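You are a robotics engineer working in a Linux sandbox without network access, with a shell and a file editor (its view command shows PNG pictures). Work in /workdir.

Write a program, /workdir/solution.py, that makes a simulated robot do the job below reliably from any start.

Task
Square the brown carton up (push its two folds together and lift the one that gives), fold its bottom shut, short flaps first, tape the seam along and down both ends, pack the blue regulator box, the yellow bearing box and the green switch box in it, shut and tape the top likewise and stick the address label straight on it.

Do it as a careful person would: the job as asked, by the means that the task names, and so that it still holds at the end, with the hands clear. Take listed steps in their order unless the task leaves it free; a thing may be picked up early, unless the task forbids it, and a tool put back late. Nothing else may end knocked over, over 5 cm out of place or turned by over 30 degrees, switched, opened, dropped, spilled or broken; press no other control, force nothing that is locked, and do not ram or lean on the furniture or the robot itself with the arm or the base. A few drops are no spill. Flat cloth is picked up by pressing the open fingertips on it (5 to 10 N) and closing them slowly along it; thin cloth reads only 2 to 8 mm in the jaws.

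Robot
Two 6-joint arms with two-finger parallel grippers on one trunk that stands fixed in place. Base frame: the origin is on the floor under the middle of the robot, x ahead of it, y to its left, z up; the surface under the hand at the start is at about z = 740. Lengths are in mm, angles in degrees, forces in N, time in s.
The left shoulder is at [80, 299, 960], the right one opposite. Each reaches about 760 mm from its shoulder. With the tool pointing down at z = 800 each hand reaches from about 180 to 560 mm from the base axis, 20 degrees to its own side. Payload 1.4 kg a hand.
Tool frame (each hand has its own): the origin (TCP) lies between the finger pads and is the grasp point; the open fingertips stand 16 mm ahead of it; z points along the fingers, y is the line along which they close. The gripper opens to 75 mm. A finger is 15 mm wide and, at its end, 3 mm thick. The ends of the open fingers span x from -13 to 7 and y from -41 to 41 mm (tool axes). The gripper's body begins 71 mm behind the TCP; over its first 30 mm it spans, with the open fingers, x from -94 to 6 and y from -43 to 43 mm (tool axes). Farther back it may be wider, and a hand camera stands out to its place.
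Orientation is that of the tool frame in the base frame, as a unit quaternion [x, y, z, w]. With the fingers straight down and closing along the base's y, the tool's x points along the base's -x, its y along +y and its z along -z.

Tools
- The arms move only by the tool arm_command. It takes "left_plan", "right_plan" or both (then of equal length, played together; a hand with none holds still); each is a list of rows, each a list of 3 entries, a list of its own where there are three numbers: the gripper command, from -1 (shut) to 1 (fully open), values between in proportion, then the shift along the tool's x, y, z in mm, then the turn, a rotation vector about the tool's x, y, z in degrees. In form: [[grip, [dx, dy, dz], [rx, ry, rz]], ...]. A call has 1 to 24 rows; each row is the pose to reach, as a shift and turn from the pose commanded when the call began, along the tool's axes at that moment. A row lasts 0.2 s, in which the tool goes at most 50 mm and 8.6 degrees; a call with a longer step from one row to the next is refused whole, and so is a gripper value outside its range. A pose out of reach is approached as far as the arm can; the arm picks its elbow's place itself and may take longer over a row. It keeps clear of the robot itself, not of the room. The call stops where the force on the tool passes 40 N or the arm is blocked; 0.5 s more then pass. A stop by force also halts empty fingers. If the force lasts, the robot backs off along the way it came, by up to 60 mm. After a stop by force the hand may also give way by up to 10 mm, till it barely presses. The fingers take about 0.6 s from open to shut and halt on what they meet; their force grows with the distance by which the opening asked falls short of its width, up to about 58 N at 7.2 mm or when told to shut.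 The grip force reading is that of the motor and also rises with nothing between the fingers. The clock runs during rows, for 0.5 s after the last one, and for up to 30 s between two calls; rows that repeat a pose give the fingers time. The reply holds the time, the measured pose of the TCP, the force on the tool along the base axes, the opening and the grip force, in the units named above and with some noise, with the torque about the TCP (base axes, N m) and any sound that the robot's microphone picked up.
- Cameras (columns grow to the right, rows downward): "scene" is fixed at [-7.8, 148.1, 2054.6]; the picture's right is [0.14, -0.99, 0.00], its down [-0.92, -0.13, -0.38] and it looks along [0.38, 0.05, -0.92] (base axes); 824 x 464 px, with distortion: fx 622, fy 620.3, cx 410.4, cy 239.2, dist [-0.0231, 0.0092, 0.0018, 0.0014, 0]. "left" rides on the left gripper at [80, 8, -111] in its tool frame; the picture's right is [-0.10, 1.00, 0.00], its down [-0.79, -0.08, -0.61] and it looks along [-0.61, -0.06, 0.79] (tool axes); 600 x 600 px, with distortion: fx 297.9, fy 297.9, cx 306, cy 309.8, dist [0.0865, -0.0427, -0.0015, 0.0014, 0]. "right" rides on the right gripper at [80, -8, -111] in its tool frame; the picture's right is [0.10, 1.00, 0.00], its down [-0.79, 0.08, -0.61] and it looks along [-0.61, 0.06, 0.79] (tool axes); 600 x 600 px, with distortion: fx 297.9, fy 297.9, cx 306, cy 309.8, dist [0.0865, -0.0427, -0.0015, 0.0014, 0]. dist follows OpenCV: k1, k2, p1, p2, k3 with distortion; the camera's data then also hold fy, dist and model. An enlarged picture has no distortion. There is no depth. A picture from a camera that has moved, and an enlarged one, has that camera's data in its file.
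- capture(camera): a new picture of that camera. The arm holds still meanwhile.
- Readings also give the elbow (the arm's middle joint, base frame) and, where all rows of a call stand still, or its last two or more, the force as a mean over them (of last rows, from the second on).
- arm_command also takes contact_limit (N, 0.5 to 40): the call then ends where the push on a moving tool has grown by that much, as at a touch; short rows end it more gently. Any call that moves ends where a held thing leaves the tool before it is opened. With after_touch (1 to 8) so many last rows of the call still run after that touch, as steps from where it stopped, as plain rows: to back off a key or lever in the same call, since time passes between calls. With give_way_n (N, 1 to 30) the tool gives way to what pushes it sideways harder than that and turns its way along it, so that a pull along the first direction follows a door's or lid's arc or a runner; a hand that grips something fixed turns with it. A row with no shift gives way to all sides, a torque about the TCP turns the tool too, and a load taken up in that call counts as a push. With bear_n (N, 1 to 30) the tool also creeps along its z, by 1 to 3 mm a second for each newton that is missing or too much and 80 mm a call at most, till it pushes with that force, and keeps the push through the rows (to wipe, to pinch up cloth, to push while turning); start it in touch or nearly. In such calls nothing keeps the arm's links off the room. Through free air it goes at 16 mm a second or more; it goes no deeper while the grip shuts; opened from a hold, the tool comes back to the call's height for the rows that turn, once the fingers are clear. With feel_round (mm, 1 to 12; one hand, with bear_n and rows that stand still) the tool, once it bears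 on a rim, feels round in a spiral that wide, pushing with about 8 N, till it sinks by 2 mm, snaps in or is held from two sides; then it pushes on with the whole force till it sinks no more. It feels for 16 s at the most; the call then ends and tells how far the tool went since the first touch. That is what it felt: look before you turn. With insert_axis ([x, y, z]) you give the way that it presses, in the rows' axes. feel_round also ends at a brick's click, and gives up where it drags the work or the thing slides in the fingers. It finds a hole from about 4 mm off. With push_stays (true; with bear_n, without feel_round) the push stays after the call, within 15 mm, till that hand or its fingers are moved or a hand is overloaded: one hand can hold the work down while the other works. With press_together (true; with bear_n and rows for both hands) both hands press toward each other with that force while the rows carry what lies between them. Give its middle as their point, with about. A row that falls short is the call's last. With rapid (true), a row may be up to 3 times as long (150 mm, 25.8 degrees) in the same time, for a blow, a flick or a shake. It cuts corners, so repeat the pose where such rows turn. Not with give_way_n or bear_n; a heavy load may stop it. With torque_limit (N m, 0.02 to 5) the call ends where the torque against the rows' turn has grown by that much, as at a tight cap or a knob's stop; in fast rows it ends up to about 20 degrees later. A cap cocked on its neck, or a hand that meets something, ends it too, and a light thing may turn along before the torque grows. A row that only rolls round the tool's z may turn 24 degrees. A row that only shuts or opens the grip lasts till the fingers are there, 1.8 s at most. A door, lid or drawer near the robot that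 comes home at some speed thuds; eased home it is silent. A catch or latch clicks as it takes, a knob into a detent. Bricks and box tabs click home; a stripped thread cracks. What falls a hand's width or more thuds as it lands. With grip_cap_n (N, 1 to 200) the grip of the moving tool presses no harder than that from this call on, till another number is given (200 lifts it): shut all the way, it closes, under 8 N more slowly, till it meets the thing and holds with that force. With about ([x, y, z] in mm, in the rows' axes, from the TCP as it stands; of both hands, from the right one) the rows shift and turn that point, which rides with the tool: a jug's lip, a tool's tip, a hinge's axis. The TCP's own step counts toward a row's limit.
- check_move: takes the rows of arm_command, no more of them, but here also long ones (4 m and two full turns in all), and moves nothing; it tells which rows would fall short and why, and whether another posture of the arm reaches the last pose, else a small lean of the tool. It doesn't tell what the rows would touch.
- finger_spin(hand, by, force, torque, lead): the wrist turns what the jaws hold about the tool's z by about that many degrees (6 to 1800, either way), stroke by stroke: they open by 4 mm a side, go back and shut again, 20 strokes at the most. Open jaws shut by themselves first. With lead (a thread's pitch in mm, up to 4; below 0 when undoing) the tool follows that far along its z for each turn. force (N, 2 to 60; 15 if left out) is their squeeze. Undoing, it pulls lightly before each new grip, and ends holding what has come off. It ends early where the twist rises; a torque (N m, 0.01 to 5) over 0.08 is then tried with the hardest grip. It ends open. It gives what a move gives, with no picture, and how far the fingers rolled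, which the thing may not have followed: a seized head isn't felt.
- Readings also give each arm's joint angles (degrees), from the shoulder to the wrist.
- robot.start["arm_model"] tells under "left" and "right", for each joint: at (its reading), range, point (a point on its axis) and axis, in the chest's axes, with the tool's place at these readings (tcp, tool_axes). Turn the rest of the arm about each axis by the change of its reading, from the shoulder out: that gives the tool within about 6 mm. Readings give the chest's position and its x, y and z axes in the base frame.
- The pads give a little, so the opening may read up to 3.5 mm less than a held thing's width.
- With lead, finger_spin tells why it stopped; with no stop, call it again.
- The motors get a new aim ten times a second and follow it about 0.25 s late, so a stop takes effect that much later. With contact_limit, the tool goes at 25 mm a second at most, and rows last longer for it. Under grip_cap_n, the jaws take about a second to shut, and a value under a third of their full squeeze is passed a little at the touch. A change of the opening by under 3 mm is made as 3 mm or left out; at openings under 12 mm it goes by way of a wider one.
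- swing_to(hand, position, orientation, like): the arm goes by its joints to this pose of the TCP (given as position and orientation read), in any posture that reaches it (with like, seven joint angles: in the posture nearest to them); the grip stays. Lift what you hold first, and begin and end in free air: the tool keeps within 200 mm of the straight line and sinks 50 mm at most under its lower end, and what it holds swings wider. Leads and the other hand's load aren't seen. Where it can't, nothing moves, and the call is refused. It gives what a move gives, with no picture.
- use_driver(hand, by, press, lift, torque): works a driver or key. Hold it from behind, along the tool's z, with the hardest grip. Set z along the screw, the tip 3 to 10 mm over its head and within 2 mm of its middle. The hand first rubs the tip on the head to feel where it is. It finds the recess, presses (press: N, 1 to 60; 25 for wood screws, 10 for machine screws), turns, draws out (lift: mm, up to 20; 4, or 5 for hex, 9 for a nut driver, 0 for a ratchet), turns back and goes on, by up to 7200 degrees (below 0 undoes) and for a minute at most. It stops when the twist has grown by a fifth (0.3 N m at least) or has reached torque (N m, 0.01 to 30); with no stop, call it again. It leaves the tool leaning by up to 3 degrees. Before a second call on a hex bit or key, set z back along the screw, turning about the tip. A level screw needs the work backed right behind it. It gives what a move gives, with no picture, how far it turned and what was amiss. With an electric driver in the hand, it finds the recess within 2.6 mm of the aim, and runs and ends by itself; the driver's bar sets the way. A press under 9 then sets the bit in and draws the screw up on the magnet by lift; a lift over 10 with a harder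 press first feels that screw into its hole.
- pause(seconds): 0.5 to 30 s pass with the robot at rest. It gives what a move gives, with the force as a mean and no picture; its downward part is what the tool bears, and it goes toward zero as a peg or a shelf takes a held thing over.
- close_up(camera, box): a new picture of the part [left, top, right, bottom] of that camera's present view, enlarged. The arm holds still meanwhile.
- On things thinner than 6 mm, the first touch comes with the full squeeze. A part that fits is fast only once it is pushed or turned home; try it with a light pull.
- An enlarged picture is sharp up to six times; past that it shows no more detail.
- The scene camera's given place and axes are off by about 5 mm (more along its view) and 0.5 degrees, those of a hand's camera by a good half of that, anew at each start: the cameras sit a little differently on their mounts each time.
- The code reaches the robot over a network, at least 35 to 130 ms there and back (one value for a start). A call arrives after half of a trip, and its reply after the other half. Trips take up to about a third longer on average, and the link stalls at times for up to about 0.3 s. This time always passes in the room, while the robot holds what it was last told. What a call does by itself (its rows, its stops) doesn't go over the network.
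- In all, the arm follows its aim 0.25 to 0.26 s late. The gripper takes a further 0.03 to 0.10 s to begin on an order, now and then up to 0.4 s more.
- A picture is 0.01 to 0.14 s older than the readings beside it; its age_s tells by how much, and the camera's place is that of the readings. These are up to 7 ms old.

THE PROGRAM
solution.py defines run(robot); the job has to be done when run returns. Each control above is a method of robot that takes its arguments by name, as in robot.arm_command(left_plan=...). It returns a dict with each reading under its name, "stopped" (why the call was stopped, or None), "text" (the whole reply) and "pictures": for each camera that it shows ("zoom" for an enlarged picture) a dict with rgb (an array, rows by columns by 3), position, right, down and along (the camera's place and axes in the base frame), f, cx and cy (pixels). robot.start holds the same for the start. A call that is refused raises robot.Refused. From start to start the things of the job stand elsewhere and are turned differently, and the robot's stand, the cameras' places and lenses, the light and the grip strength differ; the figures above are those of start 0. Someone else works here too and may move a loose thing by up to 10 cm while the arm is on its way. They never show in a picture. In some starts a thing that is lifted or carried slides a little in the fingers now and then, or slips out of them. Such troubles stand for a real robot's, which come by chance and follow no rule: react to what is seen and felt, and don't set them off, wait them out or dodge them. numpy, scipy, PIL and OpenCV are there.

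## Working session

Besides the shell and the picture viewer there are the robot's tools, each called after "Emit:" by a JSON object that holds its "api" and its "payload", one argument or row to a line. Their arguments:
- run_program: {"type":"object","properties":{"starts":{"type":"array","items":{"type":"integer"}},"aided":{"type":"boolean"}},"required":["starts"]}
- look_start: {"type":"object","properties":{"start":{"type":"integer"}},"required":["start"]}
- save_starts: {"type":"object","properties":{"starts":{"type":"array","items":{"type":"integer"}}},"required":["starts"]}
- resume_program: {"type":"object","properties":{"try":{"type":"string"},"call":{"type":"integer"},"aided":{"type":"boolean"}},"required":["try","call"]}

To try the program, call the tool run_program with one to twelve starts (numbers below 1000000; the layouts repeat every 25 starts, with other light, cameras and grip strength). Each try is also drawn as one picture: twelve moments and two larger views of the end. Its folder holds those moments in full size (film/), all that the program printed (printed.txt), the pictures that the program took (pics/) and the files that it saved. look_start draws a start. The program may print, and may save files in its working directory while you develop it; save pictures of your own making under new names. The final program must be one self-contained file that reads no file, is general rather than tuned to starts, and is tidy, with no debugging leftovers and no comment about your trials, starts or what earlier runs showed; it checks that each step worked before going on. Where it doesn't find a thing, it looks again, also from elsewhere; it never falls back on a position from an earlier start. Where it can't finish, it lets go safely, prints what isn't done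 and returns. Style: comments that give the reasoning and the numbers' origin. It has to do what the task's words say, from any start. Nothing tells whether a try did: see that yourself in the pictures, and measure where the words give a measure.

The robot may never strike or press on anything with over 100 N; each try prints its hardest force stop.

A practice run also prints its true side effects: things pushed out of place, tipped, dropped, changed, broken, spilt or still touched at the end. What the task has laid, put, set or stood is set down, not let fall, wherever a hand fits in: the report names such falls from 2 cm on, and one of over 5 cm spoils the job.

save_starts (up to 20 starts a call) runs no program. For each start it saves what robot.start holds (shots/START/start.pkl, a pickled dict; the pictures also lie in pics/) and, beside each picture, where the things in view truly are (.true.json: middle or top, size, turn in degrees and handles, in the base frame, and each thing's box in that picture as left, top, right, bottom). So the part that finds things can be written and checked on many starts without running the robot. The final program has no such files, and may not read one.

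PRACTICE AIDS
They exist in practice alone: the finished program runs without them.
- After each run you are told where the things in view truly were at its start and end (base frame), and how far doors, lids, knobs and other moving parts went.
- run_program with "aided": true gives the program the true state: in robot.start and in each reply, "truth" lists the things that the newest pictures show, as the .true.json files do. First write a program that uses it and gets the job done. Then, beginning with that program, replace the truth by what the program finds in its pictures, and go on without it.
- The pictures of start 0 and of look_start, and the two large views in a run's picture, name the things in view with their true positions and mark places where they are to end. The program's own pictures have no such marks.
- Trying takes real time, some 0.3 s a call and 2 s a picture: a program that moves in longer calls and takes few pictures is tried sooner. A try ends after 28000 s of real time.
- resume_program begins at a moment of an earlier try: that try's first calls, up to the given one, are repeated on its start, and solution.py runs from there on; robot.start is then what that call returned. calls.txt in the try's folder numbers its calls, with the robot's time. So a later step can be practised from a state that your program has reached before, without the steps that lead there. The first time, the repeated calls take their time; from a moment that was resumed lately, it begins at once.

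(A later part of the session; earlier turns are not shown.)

```bash
cd /workdir; ls src_085 src_082; cat src/c_vision.py
```

```text
src_082:

src_085:


# ---------------------------------------------------------------------------- pictures

class Calibration:
    """How far the cameras' given places and the joints' readings are off.

    Each camera has a shift and a turn, and each arm six joint offsets. The spreads are those of
    the robot's description: 5 mm and 0.5 degrees for the scene camera, a good half of that for
    a hand's, and a few degrees at the tool. The last three values, shared by the arms, are the
    degrees per N m by which their own weight bends them; a stretched arm hangs 11 mm lower for it.
    """

    SLOTS = {"scene": np.r_[0:6], "left": np.r_[6:18, 30:33], "right": np.r_[18:33]}
    SPREAD = np.array([6] * 3 + [0.5] * 3 + ([4] * 3 + [0.3] * 3 + [1.5] * 3 + [2] * 3) * 2
                      + [0.04, 0.03, 0.1])

    def __init__(self):
        self.values, self.made = np.r_[np.zeros(30), 0.06, 0.1, 0.3], False
        self.certainty = np.diag(1 / self.SPREAD ** 2)  # the inverse of the covariance
        self.grey = {}  # the table's colour in each camera

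    def offsets(self, side, q, values=None):
        mine = (self.values if values is None else values)[self.SLOTS[side]]
        return mine[6:12] + np.r_[0, mine[12:] * own_weight(side, q), 0, 0]

    def correction(self, side, q, values=None):
        """The motion that takes the tool from where it is read to where it is."""
        return tool_at(side, q + self.offsets(side, q, values)) @ inverse(tool_at(side, q))


def unglared(value, light, usual):
    """The glossy things pale where they mirror the lamp; they grow as much brighter than usual."""
    return value * np.clip(light / usual, 1, 2)


# Colours by a = ln(R / B) and b = ln(G / sqrt(R B)), both less the table's, and by brightness as
# a share of the table's. a and b hardly change with light or shade. Measured (a, b): board
# (0.55, 0.06), tape (1.05, 0.12), wooden furniture (0.5, -0.02), red (0.95, -0.38),
# yellow (1.1, 0.37), green (-0.12, 0.4), blue (-0.85, 0). Each ramp lies between neighbours.
# The floor under the table is as brown as board, but darker.
COLOURS = {
    "table": lambda a, b, light: ramp(light, 0.35, 0.6) * ramp(np.hypot(a, b), 0.3, 0.15),
    "board": lambda a, b, light: (ramp(a, 0.14, 0.42) * ramp(abs(b - 0.11 * a - 0.005), 0.072, 0.045)
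                                  * ramp(light, 0.14, 0.27)),
    "warmth": lambda a, b, light: a,
    "grey": lambda a, b, light: ramp(a, 0.42, 0.2),
    "red": lambda a, b, light: ramp(unglared(-b, light, 0.6), 0.12, 0.26) * ramp(a, 0.1, 0.25),
    "yellow": lambda a, b, light: ramp(b - 0.11 * a, 0.05, 0.14) * ramp(a, 0.25, 0.55),
    "green": lambda a, b, light: ramp(unglared(b, light, 0.6), 0.1, 0.28) * ramp(a, 0.3, 0.1),
    "blue": lambda a, b, light: ramp(unglared(-a, light, 0.6), 0.2, 0.55),
    "pale": lambda a, b, light: ramp(light, 0.5, 0.95) * ramp(abs(a), 0.42, 0.14),
}


def sample(image, pixels):
    """Values between pixels; nan outside the picture."""
    grid = np.nan_to_num(pixels, nan=-9).astype(np.float32).reshape(-1, pixels.shape[-2], 2)
    values = cv2.remap(image, grid, None, cv2.INTER_LINEAR, borderValue=(np.nan,) * 3)
    return values.reshape(pixels.shape[:-1] + image.shape[2:])


class View:
    """One picture, with its camera's data and with the robot's own parts marked as hidden."""

    def __init__(self, camera, picture, arms):
        self.camera, self.calibration = camera, arms.calibration
        self.rgb = picture["rgb"]
        self.given = pose(picture["position"],
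                          np.column_stack([picture[k] for k in ("right", "down", "along")]))
        self.focal = np.array([picture["f"], picture.get("fy", picture["f"])])
        self.centre = np.array([picture["cx"], picture["cy"]])
        self.lens = picture.get("dist", np.zeros(5))
        self.maps = {}
        if camera in SIDES:
            self.joints, self.tool = arms.read_joints(camera), arms.read(camera)
        balls = both(lambda side: arms.balls(side, arms.true_joints(side)))
        fingers = np.zeros((0, 4))
        if camera in SIDES:
            fingers = moved_balls(arms.where(camera), hand_balls(arms.opening(camera)))
            balls[camera] = arm_balls(camera, arms.true_joints(camera))
        self.hidden = self.covered_by(np.vstack(list(balls.values())))
        self.behind_fingers = self.covered_by(fingers)

    def place(self, values=None):
        """The camera's true pose, by the calibration or by other values for it."""
        values = self.calibration.values if values is None else values
        mine = values[Calibration.SLOTS[self.camera]]
        if self.camera == "scene":
            return pose(self.given[:3, 3] + mine[:3], rot_by(mine[3:]) @ self.given[:3, :3])
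        return (self.calibration.correction(self.camera, self.joints, values)
                @ self.given @ pose(mine[:3], rot_by(mine[3:6])))

    def project(self, points, place=None):
        local = at(inverse(self.place() if place is None else place), points)
        x, y = np.moveaxis(local[..., :2] / np.maximum(local[..., 2:], 1), -1, 0)
        k1, k2, p1, p2, k3 = self.lens
        # Past the picture's corners (r2 = 2.2) the lens polynomial folds back.
        r2 = np.where(x * x + y * y < 2.2, x * x + y * y, np.nan)
        k = 1 + r2 * (k1 + r2 * (k2 + r2 * k3))
        bent = [x * k + 2 * p1 * x * y + p2 * (r2 + 2 * x * x),
                y * k + 2 * p2 * x * y + p1 * (r2 + 2 * y * y)]
        return np.stack(bent, -1) * self.focal + self.centre

    def rays(self):
        """The directions of every sixth pixel, which is fine enough for masks."""
        rows, columns = self.rgb.shape[:2]
        v, u = np.mgrid[3:rows:6, 3:columns:6]
        bent = (np.stack([u, v], -1) - self.centre) / self.focal
        flat = cv2.undistortPoints(bent.reshape(-1, 1, 2), np.eye(3), np.array(self.lens))
        return unit(np.dstack([flat.reshape(bent.shape), np.ones(u.shape)])) @ self.place()[:3, :3].T

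    def covered_by(self, balls):
        """The mask of the rays that meet any of the balls, grown by 5 mm."""
        centres = balls[:, :3] - self.place()[:3, 3]
        along = self.rays() @ centres.T
        hit = (along > 0) & ((centres ** 2).sum(1) - along ** 2 < (balls[:, 3] + 5) ** 2)
        return hit.any(-1).astype(np.uint8)

    def hide_behind(self, T, half, height):
        """Also mark the rays that meet a block before they have come down to this height."""
        eye, rays = self.place()[:3, 3], self.rays()
        ends = (np.array([-half, half])[:, None, None] - at(inverse(T), eye)) / (rays @ T[:3, :3])
        enters, leaves = ends.min(0).max(-1), ends.max(0).min(-1)
        self.hidden |= (0 < enters) & (enters < leaves) & (eye[2] + enters * rays[..., 2] > height)

    def full_size(self, mask):
        return cv2.resize(mask, self.rgb.shape[1::-1], interpolation=cv2.INTER_NEAREST) > 0

    def table_colour(self):
        """The median of the brighter, greyer pixels on the table ahead of the robot."""
        x, y = np.mgrid[330:680:10, -300:500:10]
        image = self.rgb.astype(np.float32)
        image[self.full_size(self.hidden | self.behind_fingers)] = np.nan
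        seen = sample(image, self.project(np.dstack([x, y, np.full(x.shape, TABLE)])))
        seen = seen[np.isfinite(seen).all(-1)] + 4
        if len(seen) < 100:
            raise Setback(f"the {self.camera} camera does not see the table")
        seen = seen[seen.mean(1) > 0.6 * np.percentile(seen.mean(1), 75)]
        warmth = np.log(seen[:, 0] / seen[:, 2])
        return np.median(seen[abs(warmth - np.percentile(warmth, 20)) < 0.12], axis=0)

    def map(self, colour):
        """Per pixel: how much it is of this colour (nan where hidden), and its brightness."""
        if colour not in self.maps:
            if self.camera not in self.calibration.grey:
                self.calibration.grey[self.camera] = self.table_colour()
            grey = self.calibration.grey[self.camera].astype(np.float32)
            even = (cv2.GaussianBlur(self.rgb.astype(np.float32), (0, 0), 0.7) + 4) / grey
            r, g, b = cv2.split(np.log(even))
            light = even.mean(-1)
            # The green share is the noisier of the two.
            share = COLOURS[colour](r - b, cv2.GaussianBlur(g - (r + b) / 2, (0, 0), 1), light)
            # The balls are too coarse for the camera's own fingers; those are dark and grey.
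            dull = cv2.GaussianBlur((light < 0.55) * (np.hypot(r - b, r - g) < 0.33) * 1.0,
                                    (0, 0), 1.5) > 0.4
            share[self.full_size(self.hidden) | dull & self.full_size(self.behind_fingers)] = np.nan
            self.maps = {colour: np.dstack([share, light]).astype(np.float32)}
        return self.maps[colour]


def fingertips(views):
    """The pixels of one hand's two open fingertips, each with the point that it shows.

    They tie the camera to the fingers. The brightest of several pictures has only them dark.
    """
    view = views[0]
    light = cv2.GaussianBlur(np.max([v.rgb.mean(-1) for v in views], axis=0), (0, 0), 0.6)
    found = []
    for tip in ((5, 39.5, 16), (5, -39.5, 16)):
        u, v = view.project(at(view.tool, tip), view.given).astype(int)
        window = light[v - 25:v + 35, u - 30:u + 30]
        bright, dark = np.median(window[:10]), np.percentile(window, 10)
        parts = cv2.connectedComponents((window < (bright + dark) / 2).astype(np.uint8))[1]
        if bright > 1.8 * dark and parts[-1].any():
            rows, columns = np.nonzero(parts == np.bincount(parts[-1])[1:].argmax() + 1)
            top = rows.min()
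            if top > 3:
                found.append((tip, (u - 30 + columns[rows <= top + 2].mean(), v - 25.5 + top)))
    return found


# ---------------------------------------------------------------------------- fitting outlines
# A model gives its flat faces, as an array (faces, 4 corners, 3), for a vector of values whose
# first three are x, y and yaw.

def edge_points(faces, spacing):
    """Points along the faces' edges, as the numbers of two corners and the share between them."""
    first = np.arange(faces.size // 3)
    second = first // 4 * 4 + (first + 1) % 4
    corners = faces.reshape(-1, 3)
    counts = np.maximum(norm(corners[first] - corners[second]) // spacing, 1).astype(int)
    share = np.concatenate([(np.arange(n) + 0.5) / n for n in counts])
    return np.repeat(first, counts), np.repeat(second, counts), share[:, None]


def meeting(faces, eye, rays):
    """Which rays from `eye` meet any of the faces."""
    sides = np.cross(faces - eye, np.roll(faces, -1, axis=1) - eye)
    sides *= np.sign(np.einsum("fk,fk->f", sides[:, 0], faces[:, 2] - eye))[:, None, None]
    return (np.einsum("...k,fek->...fe", rays, sides) > 0).all(-1).any(-1)


def outline(faces, a, b, share, eye, focal):
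    """Which edge points lie on the outline as seen from `eye`, and the way out from each."""
    corners = faces.reshape(-1, 3)
    rays = corners[a] * (1 - share) + corners[b] * share - eye
    across = unit(np.cross(rays, corners[b] - corners[a])) * norm(rays)[:, None] / focal
    # Slivers and slits a few pixels wide are lost in the blur.
    near, far = meeting(faces, eye, rays + np.multiply.outer([(-2, 2), (-6, 6)], across))
    on = (near[0] != near[1]) & (near == far).all(0)
    return on, across * np.where(near[0], 1, -1)[:, None]


def find_edges(image, pixels, normals, reach):
    """How far out along each normal the colour ends; nan where it does not, and which were hidden."""
    steps = np.arange(-reach - 5, reach + 6)
    lines = sample(image, pixels[:, None] + steps[:, None] * normals[:, None])
    share, light = lines[..., 0], lines[..., 1]
    n = 2 * reach + 1
    fall = sum(share[:, 5 - k:5 - k + n] - share[:, 5 + k:5 + k + n] for k in (2, 3, 4)) / 3
    fall = np.nan_to_num(fall, nan=-1)
    best = (fall - 0.3 * np.abs(steps[5:-5]) / max(reach, 8)).argmax(1)
    row, window = np.arange(len(best))[:, None], best[:, None] + np.arange(1, 10)
    share, light = share[row, window], light[row, window]
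    # Against a dark ground the colour bleeds outward, so brightness has a say in the last pixel.
    inside = np.minimum(share / np.maximum(share[:, :3].max(1), 0.3)[:, None], 1)
    inside *= ramp(light / light[:, :3].min(1)[:, None], 0.3, 0.8)
    first = inside[:, :4].argmax(1)
    offset = steps[best + 1] - 0.5 + first + (inside * (np.arange(9) >= first[:, None])).sum(1)
    hidden = np.isnan(lines[:, reach:reach + 11, 0]).any(1)
    return np.where(fall[row[:, 0], best] > 0.5, offset, np.nan), hidden


def absorb(slopes, misses, weights, normals):
    """One view's normal equations. The whole view may be off by 0.8 pixels, which is allowed for."""
    A = np.c_[slopes, normals]
    H, g = A.T @ (A * weights[:, None]), A.T @ (misses * weights)
    K = H[:-2, -2:] @ np.linalg.inv(H[-2:, -2:] + np.eye(2) / 0.8 ** 2)
    return H[:-2, :-2] - K @ H[-2:, :-2], g[:-2] - K @ g[-2:]


def fit(model, guess, views, calibrate=False):
    """Move the model till its outline lies on the colour's edges, sought ever less far (mm).

    Returns the share of the outline in sight that agrees, and the values. With `calibrate`, the
    calibration is fitted along with the model, and kept if the outline agrees. Till there is
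    one, the views disagree by 20 mm, so it is always fitted along.
    """
    calibration = views[0].calibration
    n = len(guess)
    start = np.r_[guess, calibration.values]
    prior = np.zeros((len(start), len(start)))
    prior[:n, :n], prior[n:, n:] = np.diag(1.0 / np.square(model.spread)), calibration.certainty
    tips = []
    for side in SIDES if calibrate else ():
        own = [view for view in views if view.camera == side]
        tips += [(own[0], *tip) for tip in fingertips(own)] if own else []
    loose = calibrate or not calibration.made
    free = len(start) if loose else n
    state = start.copy()
    nudges = np.eye(len(start)) * 0.05
    for reach in np.repeat((40, 25, 15, 8, 4, 3) if loose else (25, 15, 8, 4, 3), 2):
        faces = model.faces(state[:n])
        a, b, share = edge_points(faces, model.spacing)
        corners = np.array([faces] + [model.faces((state + d)[:n]) for d in nudges[:n]])
        corners = corners.reshape(n + 1, -1, 3)
        points = corners[:, a] * (1 - share) + corners[:, b] * share
        H, g = prior.copy(), prior @ (start - state)
        agreeing = in_sight = 0
        for view in views:
            place = view.place(state[n:])
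            on, outward = outline(faces, a, b, share, place[:3, 3], view.focal[0])
            on &= np.isfinite(view.project(points[0] + outward, place) + view.project(points[0], place))[:, 0]
            if not on.any():
                continue
            pixels = view.project(points[:, on], place)
            along = view.project(points[0, on] + unit(corners[0, b] - corners[0, a])[on], place)
            normals = unit(np.nan_to_num(along - pixels[0])[:, ::-1] * (1, -1))
            step = view.project(points[0, on] + outward[on], place) - pixels[0]
            normals *= np.sign((normals * step).sum(1))[:, None]
            per_mm = view.focal[0] / norm(points[0, on] - place[:3, 3])
            far = int(np.clip(reach * np.median(per_mm), 4, 60))
            misses, hidden = find_edges(view.map(model.colour), pixels[0], normals, far)
            agreeing += (np.abs(misses[~hidden]) < 1.5 + 2.5 * per_mm[~hidden]).sum()
            in_sight += (~hidden).sum()
            slopes = np.zeros((len(misses), len(start)))
            slopes[:, :n] = ((pixels[1:] - pixels[0]) * normals).sum(-1).T / 0.05
            for i in n + Calibration.SLOTS[view.camera] if loose else ():
                moved = view.project(points[0, on], view.place((state + nudges[i])[n:]))
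                slopes[:, i] = ((moved - pixels[0]) * normals).sum(-1) / 0.05
            good = np.isfinite(misses + slopes.sum(1))
            # An edge is off by 2 pixels and 2.5 mm; far misses count less.
            weights = 1 / ((2 ** 2 + (2.5 * per_mm[good]) ** 2) * (1 + (misses[good] / (0.15 * far + 0.8)) ** 2))
            view_H, view_g = absorb(slopes[good], misses[good], weights, normals[good])
            H, g = H + view_H, g + view_g
        for view, tip, pixel in tips:
            def seen(values):
                mount = values[Calibration.SLOTS[view.camera]]
                return view.project(at(view.tool, tip), view.given @ pose(mount[:3], rot_by(mount[3:6])))
            slopes = np.array([seen((state + d)[n:]) - seen(state[n:]) for d in nudges]) / 0.05
            H, g = H + slopes @ slopes.T, g + slopes @ (pixel - seen(state[n:]))
        state[:free] += np.linalg.solve(H[:free, :free], g[:free])
    # The few points added count against a fit that rests on very little.
    support = agreeing / (in_sight + 8)
    if calibrate and support >= model.enough:
        calibration.values, calibration.made = state[n:], True
        calibration.certainty = H[n:, n:] - H[n:, :n] @ np.linalg.solve(H[:n, :n], H[:n, n:])
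    return support, state[:n]


def search(model, views, radius, turn):
    """The three best places for the model within a radius and a turn, by the colour it covers."""
    guess, step = model.values, model.spacing
    points, weights = model.probes(np.r_[0, 0, 0, guess[3:]])
    n, rim = int(radius // step), int(norm(points[:, :2]).max() // step) + 1
    grid = np.dstack(np.mgrid[-n - rim:n + rim + 1, -n - rim:n + rim + 1]) * step + guess[:2]
    heights = np.round(points[:, 2] / step) * step
    layers = {}
    for height in set(heights):
        plane = np.dstack([grid, np.full(grid.shape[:2], height)])
        seen = np.array([sample(view.map(model.colour), view.project(plane))[..., 0] for view in views])
        # The mean over the views; a place that none of them shows tells a little against.
        layers[height] = (np.nansum(seen, axis=0) + 0.03) / (np.isfinite(seen).sum(0) + 0.1)
    yaws = guess[2] + np.arange(-turn, turn + 1, 10)
    scores = np.zeros((len(yaws), 2 * n + 1, 2 * n + 1))
    for score, yaw in zip(scores, yaws):
        cells = np.round(at(spot(0, 0, yaw), points)[:, :2] / step).astype(int) + rim
        for (i, j), height, weight in zip(cells, heights, weights):
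            score += weight * layers[height][i:i + 2 * n + 1, j:j + 2 * n + 1]
    for _ in range(3):
        k, i, j = np.unravel_index(scores.argmax(), scores.shape)
        yield np.r_[grid[i + rim, j + rim], yaws[k], guess[3:]]
        scores[max(k - 2, 0):k + 3, max(i - 2, 0):i + 3, max(j - 2, 0):j + 3] = -np.inf


def coverage(model, values, views):
    """By how much area the model's silhouette covers more of its colour than of others."""
    faces, total = model.faces(values), 0
    for view in views:
        eye = view.place()[:3, 3]
        seen = view.map(model.colour)[3::6, 3::6, 0][meeting(faces, eye, view.rays())]
        total += np.nansum(seen - 0.5) * (norm(faces.mean((0, 1)) - eye) / view.focal[0]) ** 2
    return total


def locate(models, views, radius, turn):
    """The support, values and model of the best fit: where a model is expected, else round there."""
    def best():
        return max(result[0] for result in results)

    def attempt(model, guess):
        fits = [fit(guise, guess, views) for guise in model.guises()]
        return (*max(fits, key=lambda result: result[0]), model)

    results = [attempt(model, model.values) for model in models]
    searches = [search(model, views, radius, turn) for model in models]
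    for _ in range(3):
        if best() < models[0].plenty:
            results += [attempt(model, next(places)) for model, places in zip(models, searches)]
    # Models that differ by a flap share most of their outline, and a wrong fit can tuck what does
    # not agree behind an arm. So the area decides, and of near equals the first is taken.
    rivals = [result for result in results if result[0] >= min(best(), max(models[0].enough, best() - 0.15))]
    areas = [coverage(model, values, views) for _, values, model in rivals]
    return next(result for result, area in zip(rivals, areas) if area >= max(areas) - 0.02 * abs(area))


def table_edge(views):
    """A frame on the table's near edge, x inward: the line along which its colour begins."""
    x, y = np.mgrid[130:480:3, -250:450:10]
    lines = []
    for turn in range(-50, 51, 2):
        points = at(spot(0, 0, turn), np.dstack([x, y, 0 * x]))
        seen = np.array([sample(view.map("table"), view.project(points))[..., 0] for view in views])
        rise = seen[:, 4:] - seen[:, :-4]
        score = np.nansum(rise, axis=(0, 2)) / (np.isfinite(rise).sum((0, 2)) + 30)
        lines.append((score.max(), turn, x[score.argmax() + 2, 0]))
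    score, turn, distance = max(lines)
    if score < 0.3:
        raise Setback("the table's edge is not to be seen")
    return spot(0, 0, turn) @ pose((distance, 0, 0))
```

```bash
cd /workdir; cat src/d_things.py; cat src/e_job.py
```

```text
# ---------------------------------------------------------------------------- the things

def rectangle(x0, x1, y0, y1, z0, z1=None):
    """A face that is level along x and goes from height z0 at y0 to z1 at y1."""
    z1 = z0 if z1 is None else z1
    return [(x0, y0, z0), (x1, y0, z0), (x1, y1, z1), (x0, y1, z1)]


def cuboid(centre, size):
    square = np.array(rectangle(-1, 1, -1, 1, 1))
    sides = [np.roll(square * (1, 1, s), k, axis=1) for k in range(3) for s in (1, -1)]
    return np.array(sides) * size / 2 + centre


def face_points(faces, shares=(0.15, 0.5, 0.85)):
    weights = [((1 - u) * (1 - v), u * (1 - v), u * v, (1 - u) * v) for u in shares for v in shares]
    return (np.array(weights) @ faces).reshape(-1, 3)


# The middles of both arms' reach and of the left one's, round which things are first sought.
AHEAD, LEFT = (480, 0, 0), (480, 380, 0)


class Thing:
    """A rigid thing on a level surface. `values` holds its x, y and yaw as last seen."""

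    spacing = 8  # mm between the points on its outline
    spread = (40, 40, 20)  # how far its values may be from a guess
    enough, plenty = 0.5, 0.7  # shares of the outline that have to agree, and that end a search

    def __init__(self, name, colour, local, height, values):
        self.name, self.colour, self.local, self.height = name, colour, np.array(local), height
        self.values = np.array(values, float)

    @property
    def frame(self):
        return spot(*self.values[:3], self.height)

    def faces(self, values):
        return at(spot(*values[:3], self.height), self.local)

    def probes(self, values):
        """Points with weights: above 0 where the colour should show, below where it should not."""
        points = face_points(self.faces(values))
        return points, np.ones(len(points))

    def guises(self):
        """The models of what its colour may show of it."""
        return [self]

    def block(self):
        """A box round the thing, as its pose and half sizes."""
        corners = at(inverse(self.frame), self.faces(self.values)).reshape(-1, 3)
        low, high = corners.min(0), corners.max(0)
        return self.frame @ pose((low + high) / 2), (high - low) / 2


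class Box(Thing):
    spacing = 6
    enough, plenty = 0.5, 0.65  # the stickers leave little colour at the ends

    def __init__(self, name, size):
        self.size, self.width, self.opening = np.array(size), size[1], size[1] + 20
        self.balls = np.array([(0, 0, 0, norm(self.size) / 2)])
        super().__init__(name, name.split()[0], cuboid(0, self.size), TABLE + size[2] / 2, LEFT)

    def probes(self, values):
        points = face_points(self.faces(values), (0.08, 0.92))
        return points, np.ones(len(points))

    def guises(self):
        # Seen steeply, a side with a sticker shows no colour, which would shift the fit by 12 mm.
        top = copy.copy(self)
        top.local = self.local[:1]
        return [self, top]


class Gun(Thing):
    """The tape gun on its side: x to its nose, z up. Its red hub and handle are what is sought."""

    ROLLER = np.array([141.5, -50.5, 0])  # the pressing roller's middle; its radius is 12
    WEIGHT, MASS_CENTRE = 4.7, (20, 0, 0)
    width = 20  # of the handle

    def __init__(self, upside_down=False, values=AHEAD):
        """After a fall it may lie on its other side, where it is its own mirror image.

        Its side plate then hides all but a segment of the hub, and the handle slopes to the table.
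        """
        self.upside_down, self.mirror = upside_down, np.array([1, -1 if upside_down else 1, 1])
        self.balls = np.array([(-135, -17, 0, 22), (-95, -17, 0, 22), (-55, -17, 0, 22), (39, 9.5, 0, 60),
                               (105, -25, 0, 30), (138, -45, 0, 30)]) * (*self.mirror, 1)
        if upside_down:
            middle, arc, handle = (39, 21, 22), np.linspace(20, 160, 11), ((-97, -17, -8), (110, 20, 34))
        else:
            middle, arc, handle = (39, 9.5, 24), np.linspace(0, 360, 25), ((-87, -17, 0), (131, 20, 34))
        rim = [(39 + 36 * cosd(a), 9.5 + 36 * sind(a), middle[2]) for a in arc]
        hub = [[middle, *rim[i:i + 3]] for i in range(0, len(rim) - 1, 2)]
        super().__init__("tape gun", "red", [*hub, *cuboid(*handle)] * self.mirror, TABLE + 29, values)

    def probes(self, values):
        # Without the places beside the handle and round the hub, any big red thing would do.
        red = face_points(self.local, (0.3, 0.7))
        beside = [(x, y, 0) for x in range(-150, -20, 12) for y in (-42, 8)]
        beside += [(39 + 50 * cosd(a), 9.5 + 50 * sind(a), 24) for a in range(0, 360, 12)]
        weights = np.r_[np.ones(len(red)), -np.ones(len(beside))]
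        return at(spot(*values[:3], self.height), np.vstack([red, beside * self.mirror])), weights

    def block(self):
        return self.frame, np.array([154, 63, 29])


class Label(Thing):
    """The label, x along it. On its dark feeder, the end toward -x stands out by 30 mm."""

    LENGTH, FEEDER = 114, 75  # the feeder's height
    width, balls = 0, np.array([(0, 0, -15, 45), (40, 0, -30, 40)])  # it droops from the jaws
    enough, plenty = 0.4, 0.55  # the free end does not stand out from the table

    def __init__(self, values=AHEAD, height=TABLE + FEEDER):
        super().__init__("label", "pale", [rectangle(-57, 57, -38, 38, 0)], height, values)

    def probes(self, values):
        ring = [(x, y, 0) for x in range(-20, 71, 18) for y in (-48, 48)]
        ring += [(70, y, 0) for y in range(-36, 37, 18)]
        inside = face_points(self.local, (0.04, 0.35, 0.65, 0.96))
        signs = np.r_[np.ones(len(inside)), -np.ones(len(ring))]
        return at(spot(*values[:3], self.height), np.vstack([inside, ring])), signs

    def block(self):
        return self.frame @ pose((14, 0, -37)), np.array([72, 60, 38])


class HangingLabel(Thing):
    """The label as it hangs from the jaws of a hand that is at `hand`.

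    Values: how far it has slid along the fingers and across them, its turn between the pads, its
    height over them, and by how much it droops at its near and far ends.
    """

    PADS = pose(R=axes(Y, Z))  # in the tool's frame: x along the fingers, z up through the label
    spread = (6, 8, 10, 4, 10, 15)
    enough = 0.5

    def __init__(self, hand):
        self.colour, self.pads, self.values = "grey", hand @ self.PADS, np.array([0, 0, 0, 0, 5, 20.0])

    def faces(self, values):
        slopes = np.linspace(*values[4:], 4)
        spine = np.cumsum([0 * X] + [rot(Y, slope) @ X * Label.LENGTH / 4 for slope in slopes], axis=0)
        faces = [(a - 38 * Y, b - 38 * Y, b + 38 * Y, a + 38 * Y) for a, b in zip(spine, spine[1:])]
        return at(self.pads @ spot(*values[:4]), faces)


# The carton, measured in the pictures: its creases run round 240 x 170, the board is 3 thick, the
# long walls are 102 high and the end walls 94, and all flaps are 85 long.
LONG, WIDE, FLAP = 240, 170, 85
HALF_LENGTH, HALF_WIDTH, HALF_HEIGHT = 123.5, 88, 52.5  # outside, when shut
FLAPS = ("near", "far", "left", "right")


class FlatCarton(Thing):
    """The flat carton. Its frame lies under the middle of the lower long wall, x along the tube.

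    That wall ends at the left fold (y = 120); the right fold is at y = -290.
    """

    spacing = 12
    enough, plenty = 0.6, 0.8

    def __init__(self, values=AHEAD):
        faces = [rectangle(-51, 51, -290, -50, 13), rectangle(-47, 47, -50, 120, 13, 7.5)]
        for s in (1, -1):
            faces += [rectangle(51 * s, 136 * s, -287, -53, 13),
                      rectangle(47 * s, 132 * s, -47, 117, 13, 7.5),
                      rectangle(51 * s, 136 * s, -47, 117, 3)]
        super().__init__("carton", "board", faces, TABLE, values)

    def probes(self, values):
        x, y = np.mgrid[-150:151:30, -310:141:30]
        points = np.dstack([x, y, np.full(x.shape, 10)]).reshape(-1, 3)
        inside = (abs(points[:, 0]) < 136) & (abs(points[:, 1] + 85) < 205)
        return at(spot(*values[:3]), points), np.where(inside, 1, -1)


class Carton(Thing):
    """The opened carton. Values: x, y, yaw, the angle of its corners and those of four flaps.

    Standing, its frame lies on the upper flaps as they will be when shut, y along the seam, and
    the flaps are the upper ones. Lying, it is that of the flat carton, and they are those toward
    the robot. Flap angles count from upright (0) to shut (90).
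    """

    spacing = 12
    enough, plenty = 0.55, 0.75

    def __init__(self, values, lying=False, other_end=0, taped=False):
        self.name, self.colour, self.values = "carton", "board", np.array(values, float)
        self.lying, self.other_end, self.taped = lying, other_end, taped
        self.height = TABLE if lying else TABLE + HALF_HEIGHT + (HALF_HEIGHT if other_end else 136)
        # Tape makes it rigid; without it the corners are soft.
        corners = 1 if taped or other_end else 30 if lying else 8
        self.spread = (40, 40, 20, corners) + ((1, 1, 1, 1) if taped else (20, 20, 6, 6))

    def but(self, place=None, **flaps):
        """The same carton at another x, y and yaw, or with other flap angles."""
        angles = [flaps.get(flap, self.angle(flap)) for flap in FLAPS]
        values = [*(self.values[:3] if place is None else place), self.values[3], *angles]
        return Carton(values, self.lying, self.other_end, self.taped)

    def angle(self, flap):
        return self.values[4 + FLAPS.index(flap)]

    @staticmethod
    def walls(corner):
        """Each wall's middle, the way in from it, and its half width and half height."""
        across = np.array([sind(corner), -cosd(corner), 0])
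        inward = np.cross(across, Z)
        return {"near": (-across * WIDE / 2, X, LONG / 2, 51), "far": (across * WIDE / 2, -X, LONG / 2, 51),
                "left": (Y * LONG / 2, inward, WIDE / 2, 47),
                "right": (-Y * LONG / 2, -inward, WIDE / 2, 47)}

    def tube(self, values):
        """The pose of the tube's middle; z points to the working end."""
        if self.lying:
            middle = (0, -WIDE / 2 * cosd(values[3]), 3 + WIDE / 2 * sind(values[3]))
            return spot(*values[:3]) @ pose(middle, rot(Y, -90))
        return spot(*values[:3], self.height - HALF_HEIGHT)

    def faces(self, values):
        faces = []
        for (middle, inward, half, high), angle in zip(self.walls(values[3]).values(), values[4:]):
            side = np.cross(inward, Z)
            outer, edge = middle - 2.5 * inward, (half + 2) * side
            faces.append([outer + u * edge + v * high * Z for u, v in ((-1, -1), (1, -1), (1, 1), (-1, 1))])
            for up, a in ((Z, angle), (-Z, self.other_end)):
                crease, edge = middle - 1.5 * inward + high * up, (half - 2) * side
                flap = FLAP * (sind(a) * inward + cosd(a) * up)
                faces.append([crease - edge, crease + edge, crease + edge + flap, crease - edge + flap])
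        return at(self.tube(values), faces)

    def crease(self, flap):
        """The middle of an upper flap's crease, and the level way in from it."""
        middle, inward, _, high = self.walls(self.values[3])[flap]
        tube = self.tube(self.values)
        return at(tube, middle - 1.5 * inward + high * Z), tube[:3, :3] @ inward


# ---------------------------------------------------------------------------- looking, and starting over

class Unfinished(Exception):
    """A step has failed too often for the job to go on."""


class Job:
    """What is known about the things, with the means to look at them and to repeat a step."""

    def __init__(self, robot):
        self.arms = Arms(robot, Calibration())
        self.scene = View("scene", robot.start["pictures"]["scene"], self.arms)
        self.carton, self.gun, self.label = FlatCarton(), Gun(), Label()
        self.gun_home, self.edge = None, None
        self.boxes = [Box("blue regulator box", (75, 55, 40)), Box("yellow bearing box", (52, 52, 30)),
                      Box("green switch box", (70, 40, 34))]
        self.held = both(lambda side: None)  # a thing, and the tool's pose in that thing's frame
        self.expected = []  # what the carton may have become since the last look
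        self.seen, self.seen_after = [], None  # the last pictures; the move before the last look
        self.leftmost = 0
        self.fence(arm_base("left")[1] + 250)

    def do(self, step, *arguments):
        """Call a step till it returns True. It does so only when it sees its aim reached."""
        for _ in range(7):
            try:
                if step(self, *arguments):
                    return
            except Setback as setback:
                print(f"{step.__name__}: {setback}")
                self.recover()
        raise Unfinished(step.__name__)

    def on_table(self, x, y, room):
        """This x, or the greater one at which a place is `room` inside the table's near edge."""
        return x + max(room - at(inverse(self.edge), (x, y, TABLE))[0], 0) / self.edge[0, 0]

    def before_feeder(self, x):
        """This x, or the lesser one at which the carton can be turned without meeting the label."""
        return min(x, self.label.values[0] - 235)

    def fence(self, y):
        """Widen the work area to the left. Beyond it, things may stand as high as the open carton."""
        self.leftmost = max(self.leftmost, y)
        self.arms.blocks["beyond"] = spot(500, self.leftmost + 300), np.array([500, 300, 170])

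    def picture(self, camera):
        return View(camera, self.arms.call("capture", camera=camera)["pictures"][camera], self.arms)

    def views(self, thing, radius=100):
        """Pictures from each camera that faces the thing's surroundings; the far one enlarges."""
        T, half = thing.block()
        pixels = self.scene.project(at(T, cuboid(0, 2 * (half + (radius, radius, 0))).reshape(-1, 3)))
        size = self.scene.rgb.shape[1::-1]
        box = np.clip([np.fmin.reduce(pixels), np.fmax.reduce(pixels)], 0, size)
        views = []
        if (box[1] - box[0]).min() > 40:
            reply = self.arms.call("close_up", camera="scene", box=box.astype(int).ravel().tolist())
            views.append(View("scene", reply["pictures"]["zoom"], self.arms))
        for side in SIDES:
            hand = self.arms.where(side)
            ray = at(inverse(hand), T[:3, 3]) - HAND_CAMERA
            # Under a load the wrist bends by degrees that the readings do not show.
            free = not self.held[side] and gap(hand, self.arms.goal(side))[0] < 25
            if free and unit(ray) @ SIGHT > cosd(40) and norm(ray) < 750:
                views.append(self.picture(side))
        for view in views if thing.name != "carton" else ():
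            view.hide_behind(*self.arms.blocks["carton"], T[2, 3] + half[2] + 10)
        self.seen = views
        return views

    def sight(self, *things, radius=130, turn=40):
        """Which of these is seen with the hands where they are, now with its values; or None."""
        views = self.views(things[0], radius)
        if not views:
            return None
        support, values, thing = locate(things, views, radius, turn)
        if support < thing.enough:
            return None
        thing.values = values
        self.arms.blocks[thing.name] = thing.block()
        return thing

    def find(self, *things, radius=130, turn=40):
        """Like `sight`, but if need be a free hand goes to look: there, nearer, farther and aside."""
        centre = things[0].block()[0][:3, 3]
        free = [side for side in SIDES if not self.held[side]]
        side = max(free, key=lambda side: SIGN[side] * centre[1])
        thing = self.sight(*things, radius=radius, turn=turn)
        for shift, swing in ((0, 0), (-120, 0), (120, 0), (0, 40), (0, -40)):
            if thing is None:
                self.arms.travel(**{side: viewpoint(side, centre + shift * X, swing)})
                thing = self.sight(*things, radius=radius + 60, turn=turn)
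        if thing is None:
            raise Setback(f"the {things[0].name} is not to be seen")
        return thing

    def expect(self, *cartons):
        """Say what an action will make of the carton. The next look tells whether it did."""
        self.expected = list(cartons)
        self.arms.blocks["expected"] = cartons[0].block()

    def look(self):
        """The carton, as seen with the hands out of the way."""
        self.arms.rest()
        if self.seen_after != self.arms.moves:
            self.carton = self.find(*self.expected, self.carton)
            self.expected, self.seen_after = [], self.arms.moves
            self.arms.blocks.pop("expected", None)
        return self.carton

    def confirm(self, thing):
        """A glance just before the touch, since a thing may be moved while the arm is on its way."""
        before = thing.values
        if self.sight(thing) and norm(thing.values[:2] - before[:2]) > 15:
            raise Setback(f"the {thing.name} has been moved")
        thing.values = before

    def take(self, side, thing, grasp):
        self.held[side] = thing, grasp
        self.arms.carried[side] = moved_balls(inverse(grasp), thing.balls)
        self.arms.blocks.pop(thing.name, None)

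    def let_go(self, side, opening):
        """Open the jaws; what they held is taken to lie where the hand has brought it."""
        thing, grasp = self.held[side]
        T = self.arms.where(side) @ inverse(grasp)
        thing.values = np.array([*T[:2, 3], yaw_of(T)])
        self.held[side], self.arms.carried[side] = None, np.zeros((0, 4))
        self.arms.blocks[thing.name] = thing.block()
        self.arms.fingers(side, opening)

    def notice_slip(self, side):
        if self.held[side] and self.arms.opening(side) < self.held[side][0].width / 2:
            print(f"the {self.held[side][0].name} has slipped out of the fingers")
            self.let_go(side, 45)

    def back_off(self, side):
        """Take one hand out of whatever it touches, along its fingers and then upward."""
        arms = self.arms
        if not self.held[side] and 1 < arms.opening(side) < 20:
            arms.fingers(side, 25)
        T = arms.where(side)
        if max(gap(T, REST[side])) > 30:
            T = T if self.held[side] else T @ pose((0, 0, -30))
            arms.move(speed=80, **{side: [T, leaned(side, raised(T, 70))]})

    def recover(self):
        """Get the hands clear and empty after a setback, as far as that can be done."""
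        for action, side in itertools.product((Job.back_off, put_away), SIDES[::-1]):
            for _ in range(2):
                try:
                    self.notice_slip(side)
                    action(self, side)
                    break
                except Setback as setback:
                    print(f"while getting the {side} hand free: {setback}")
```

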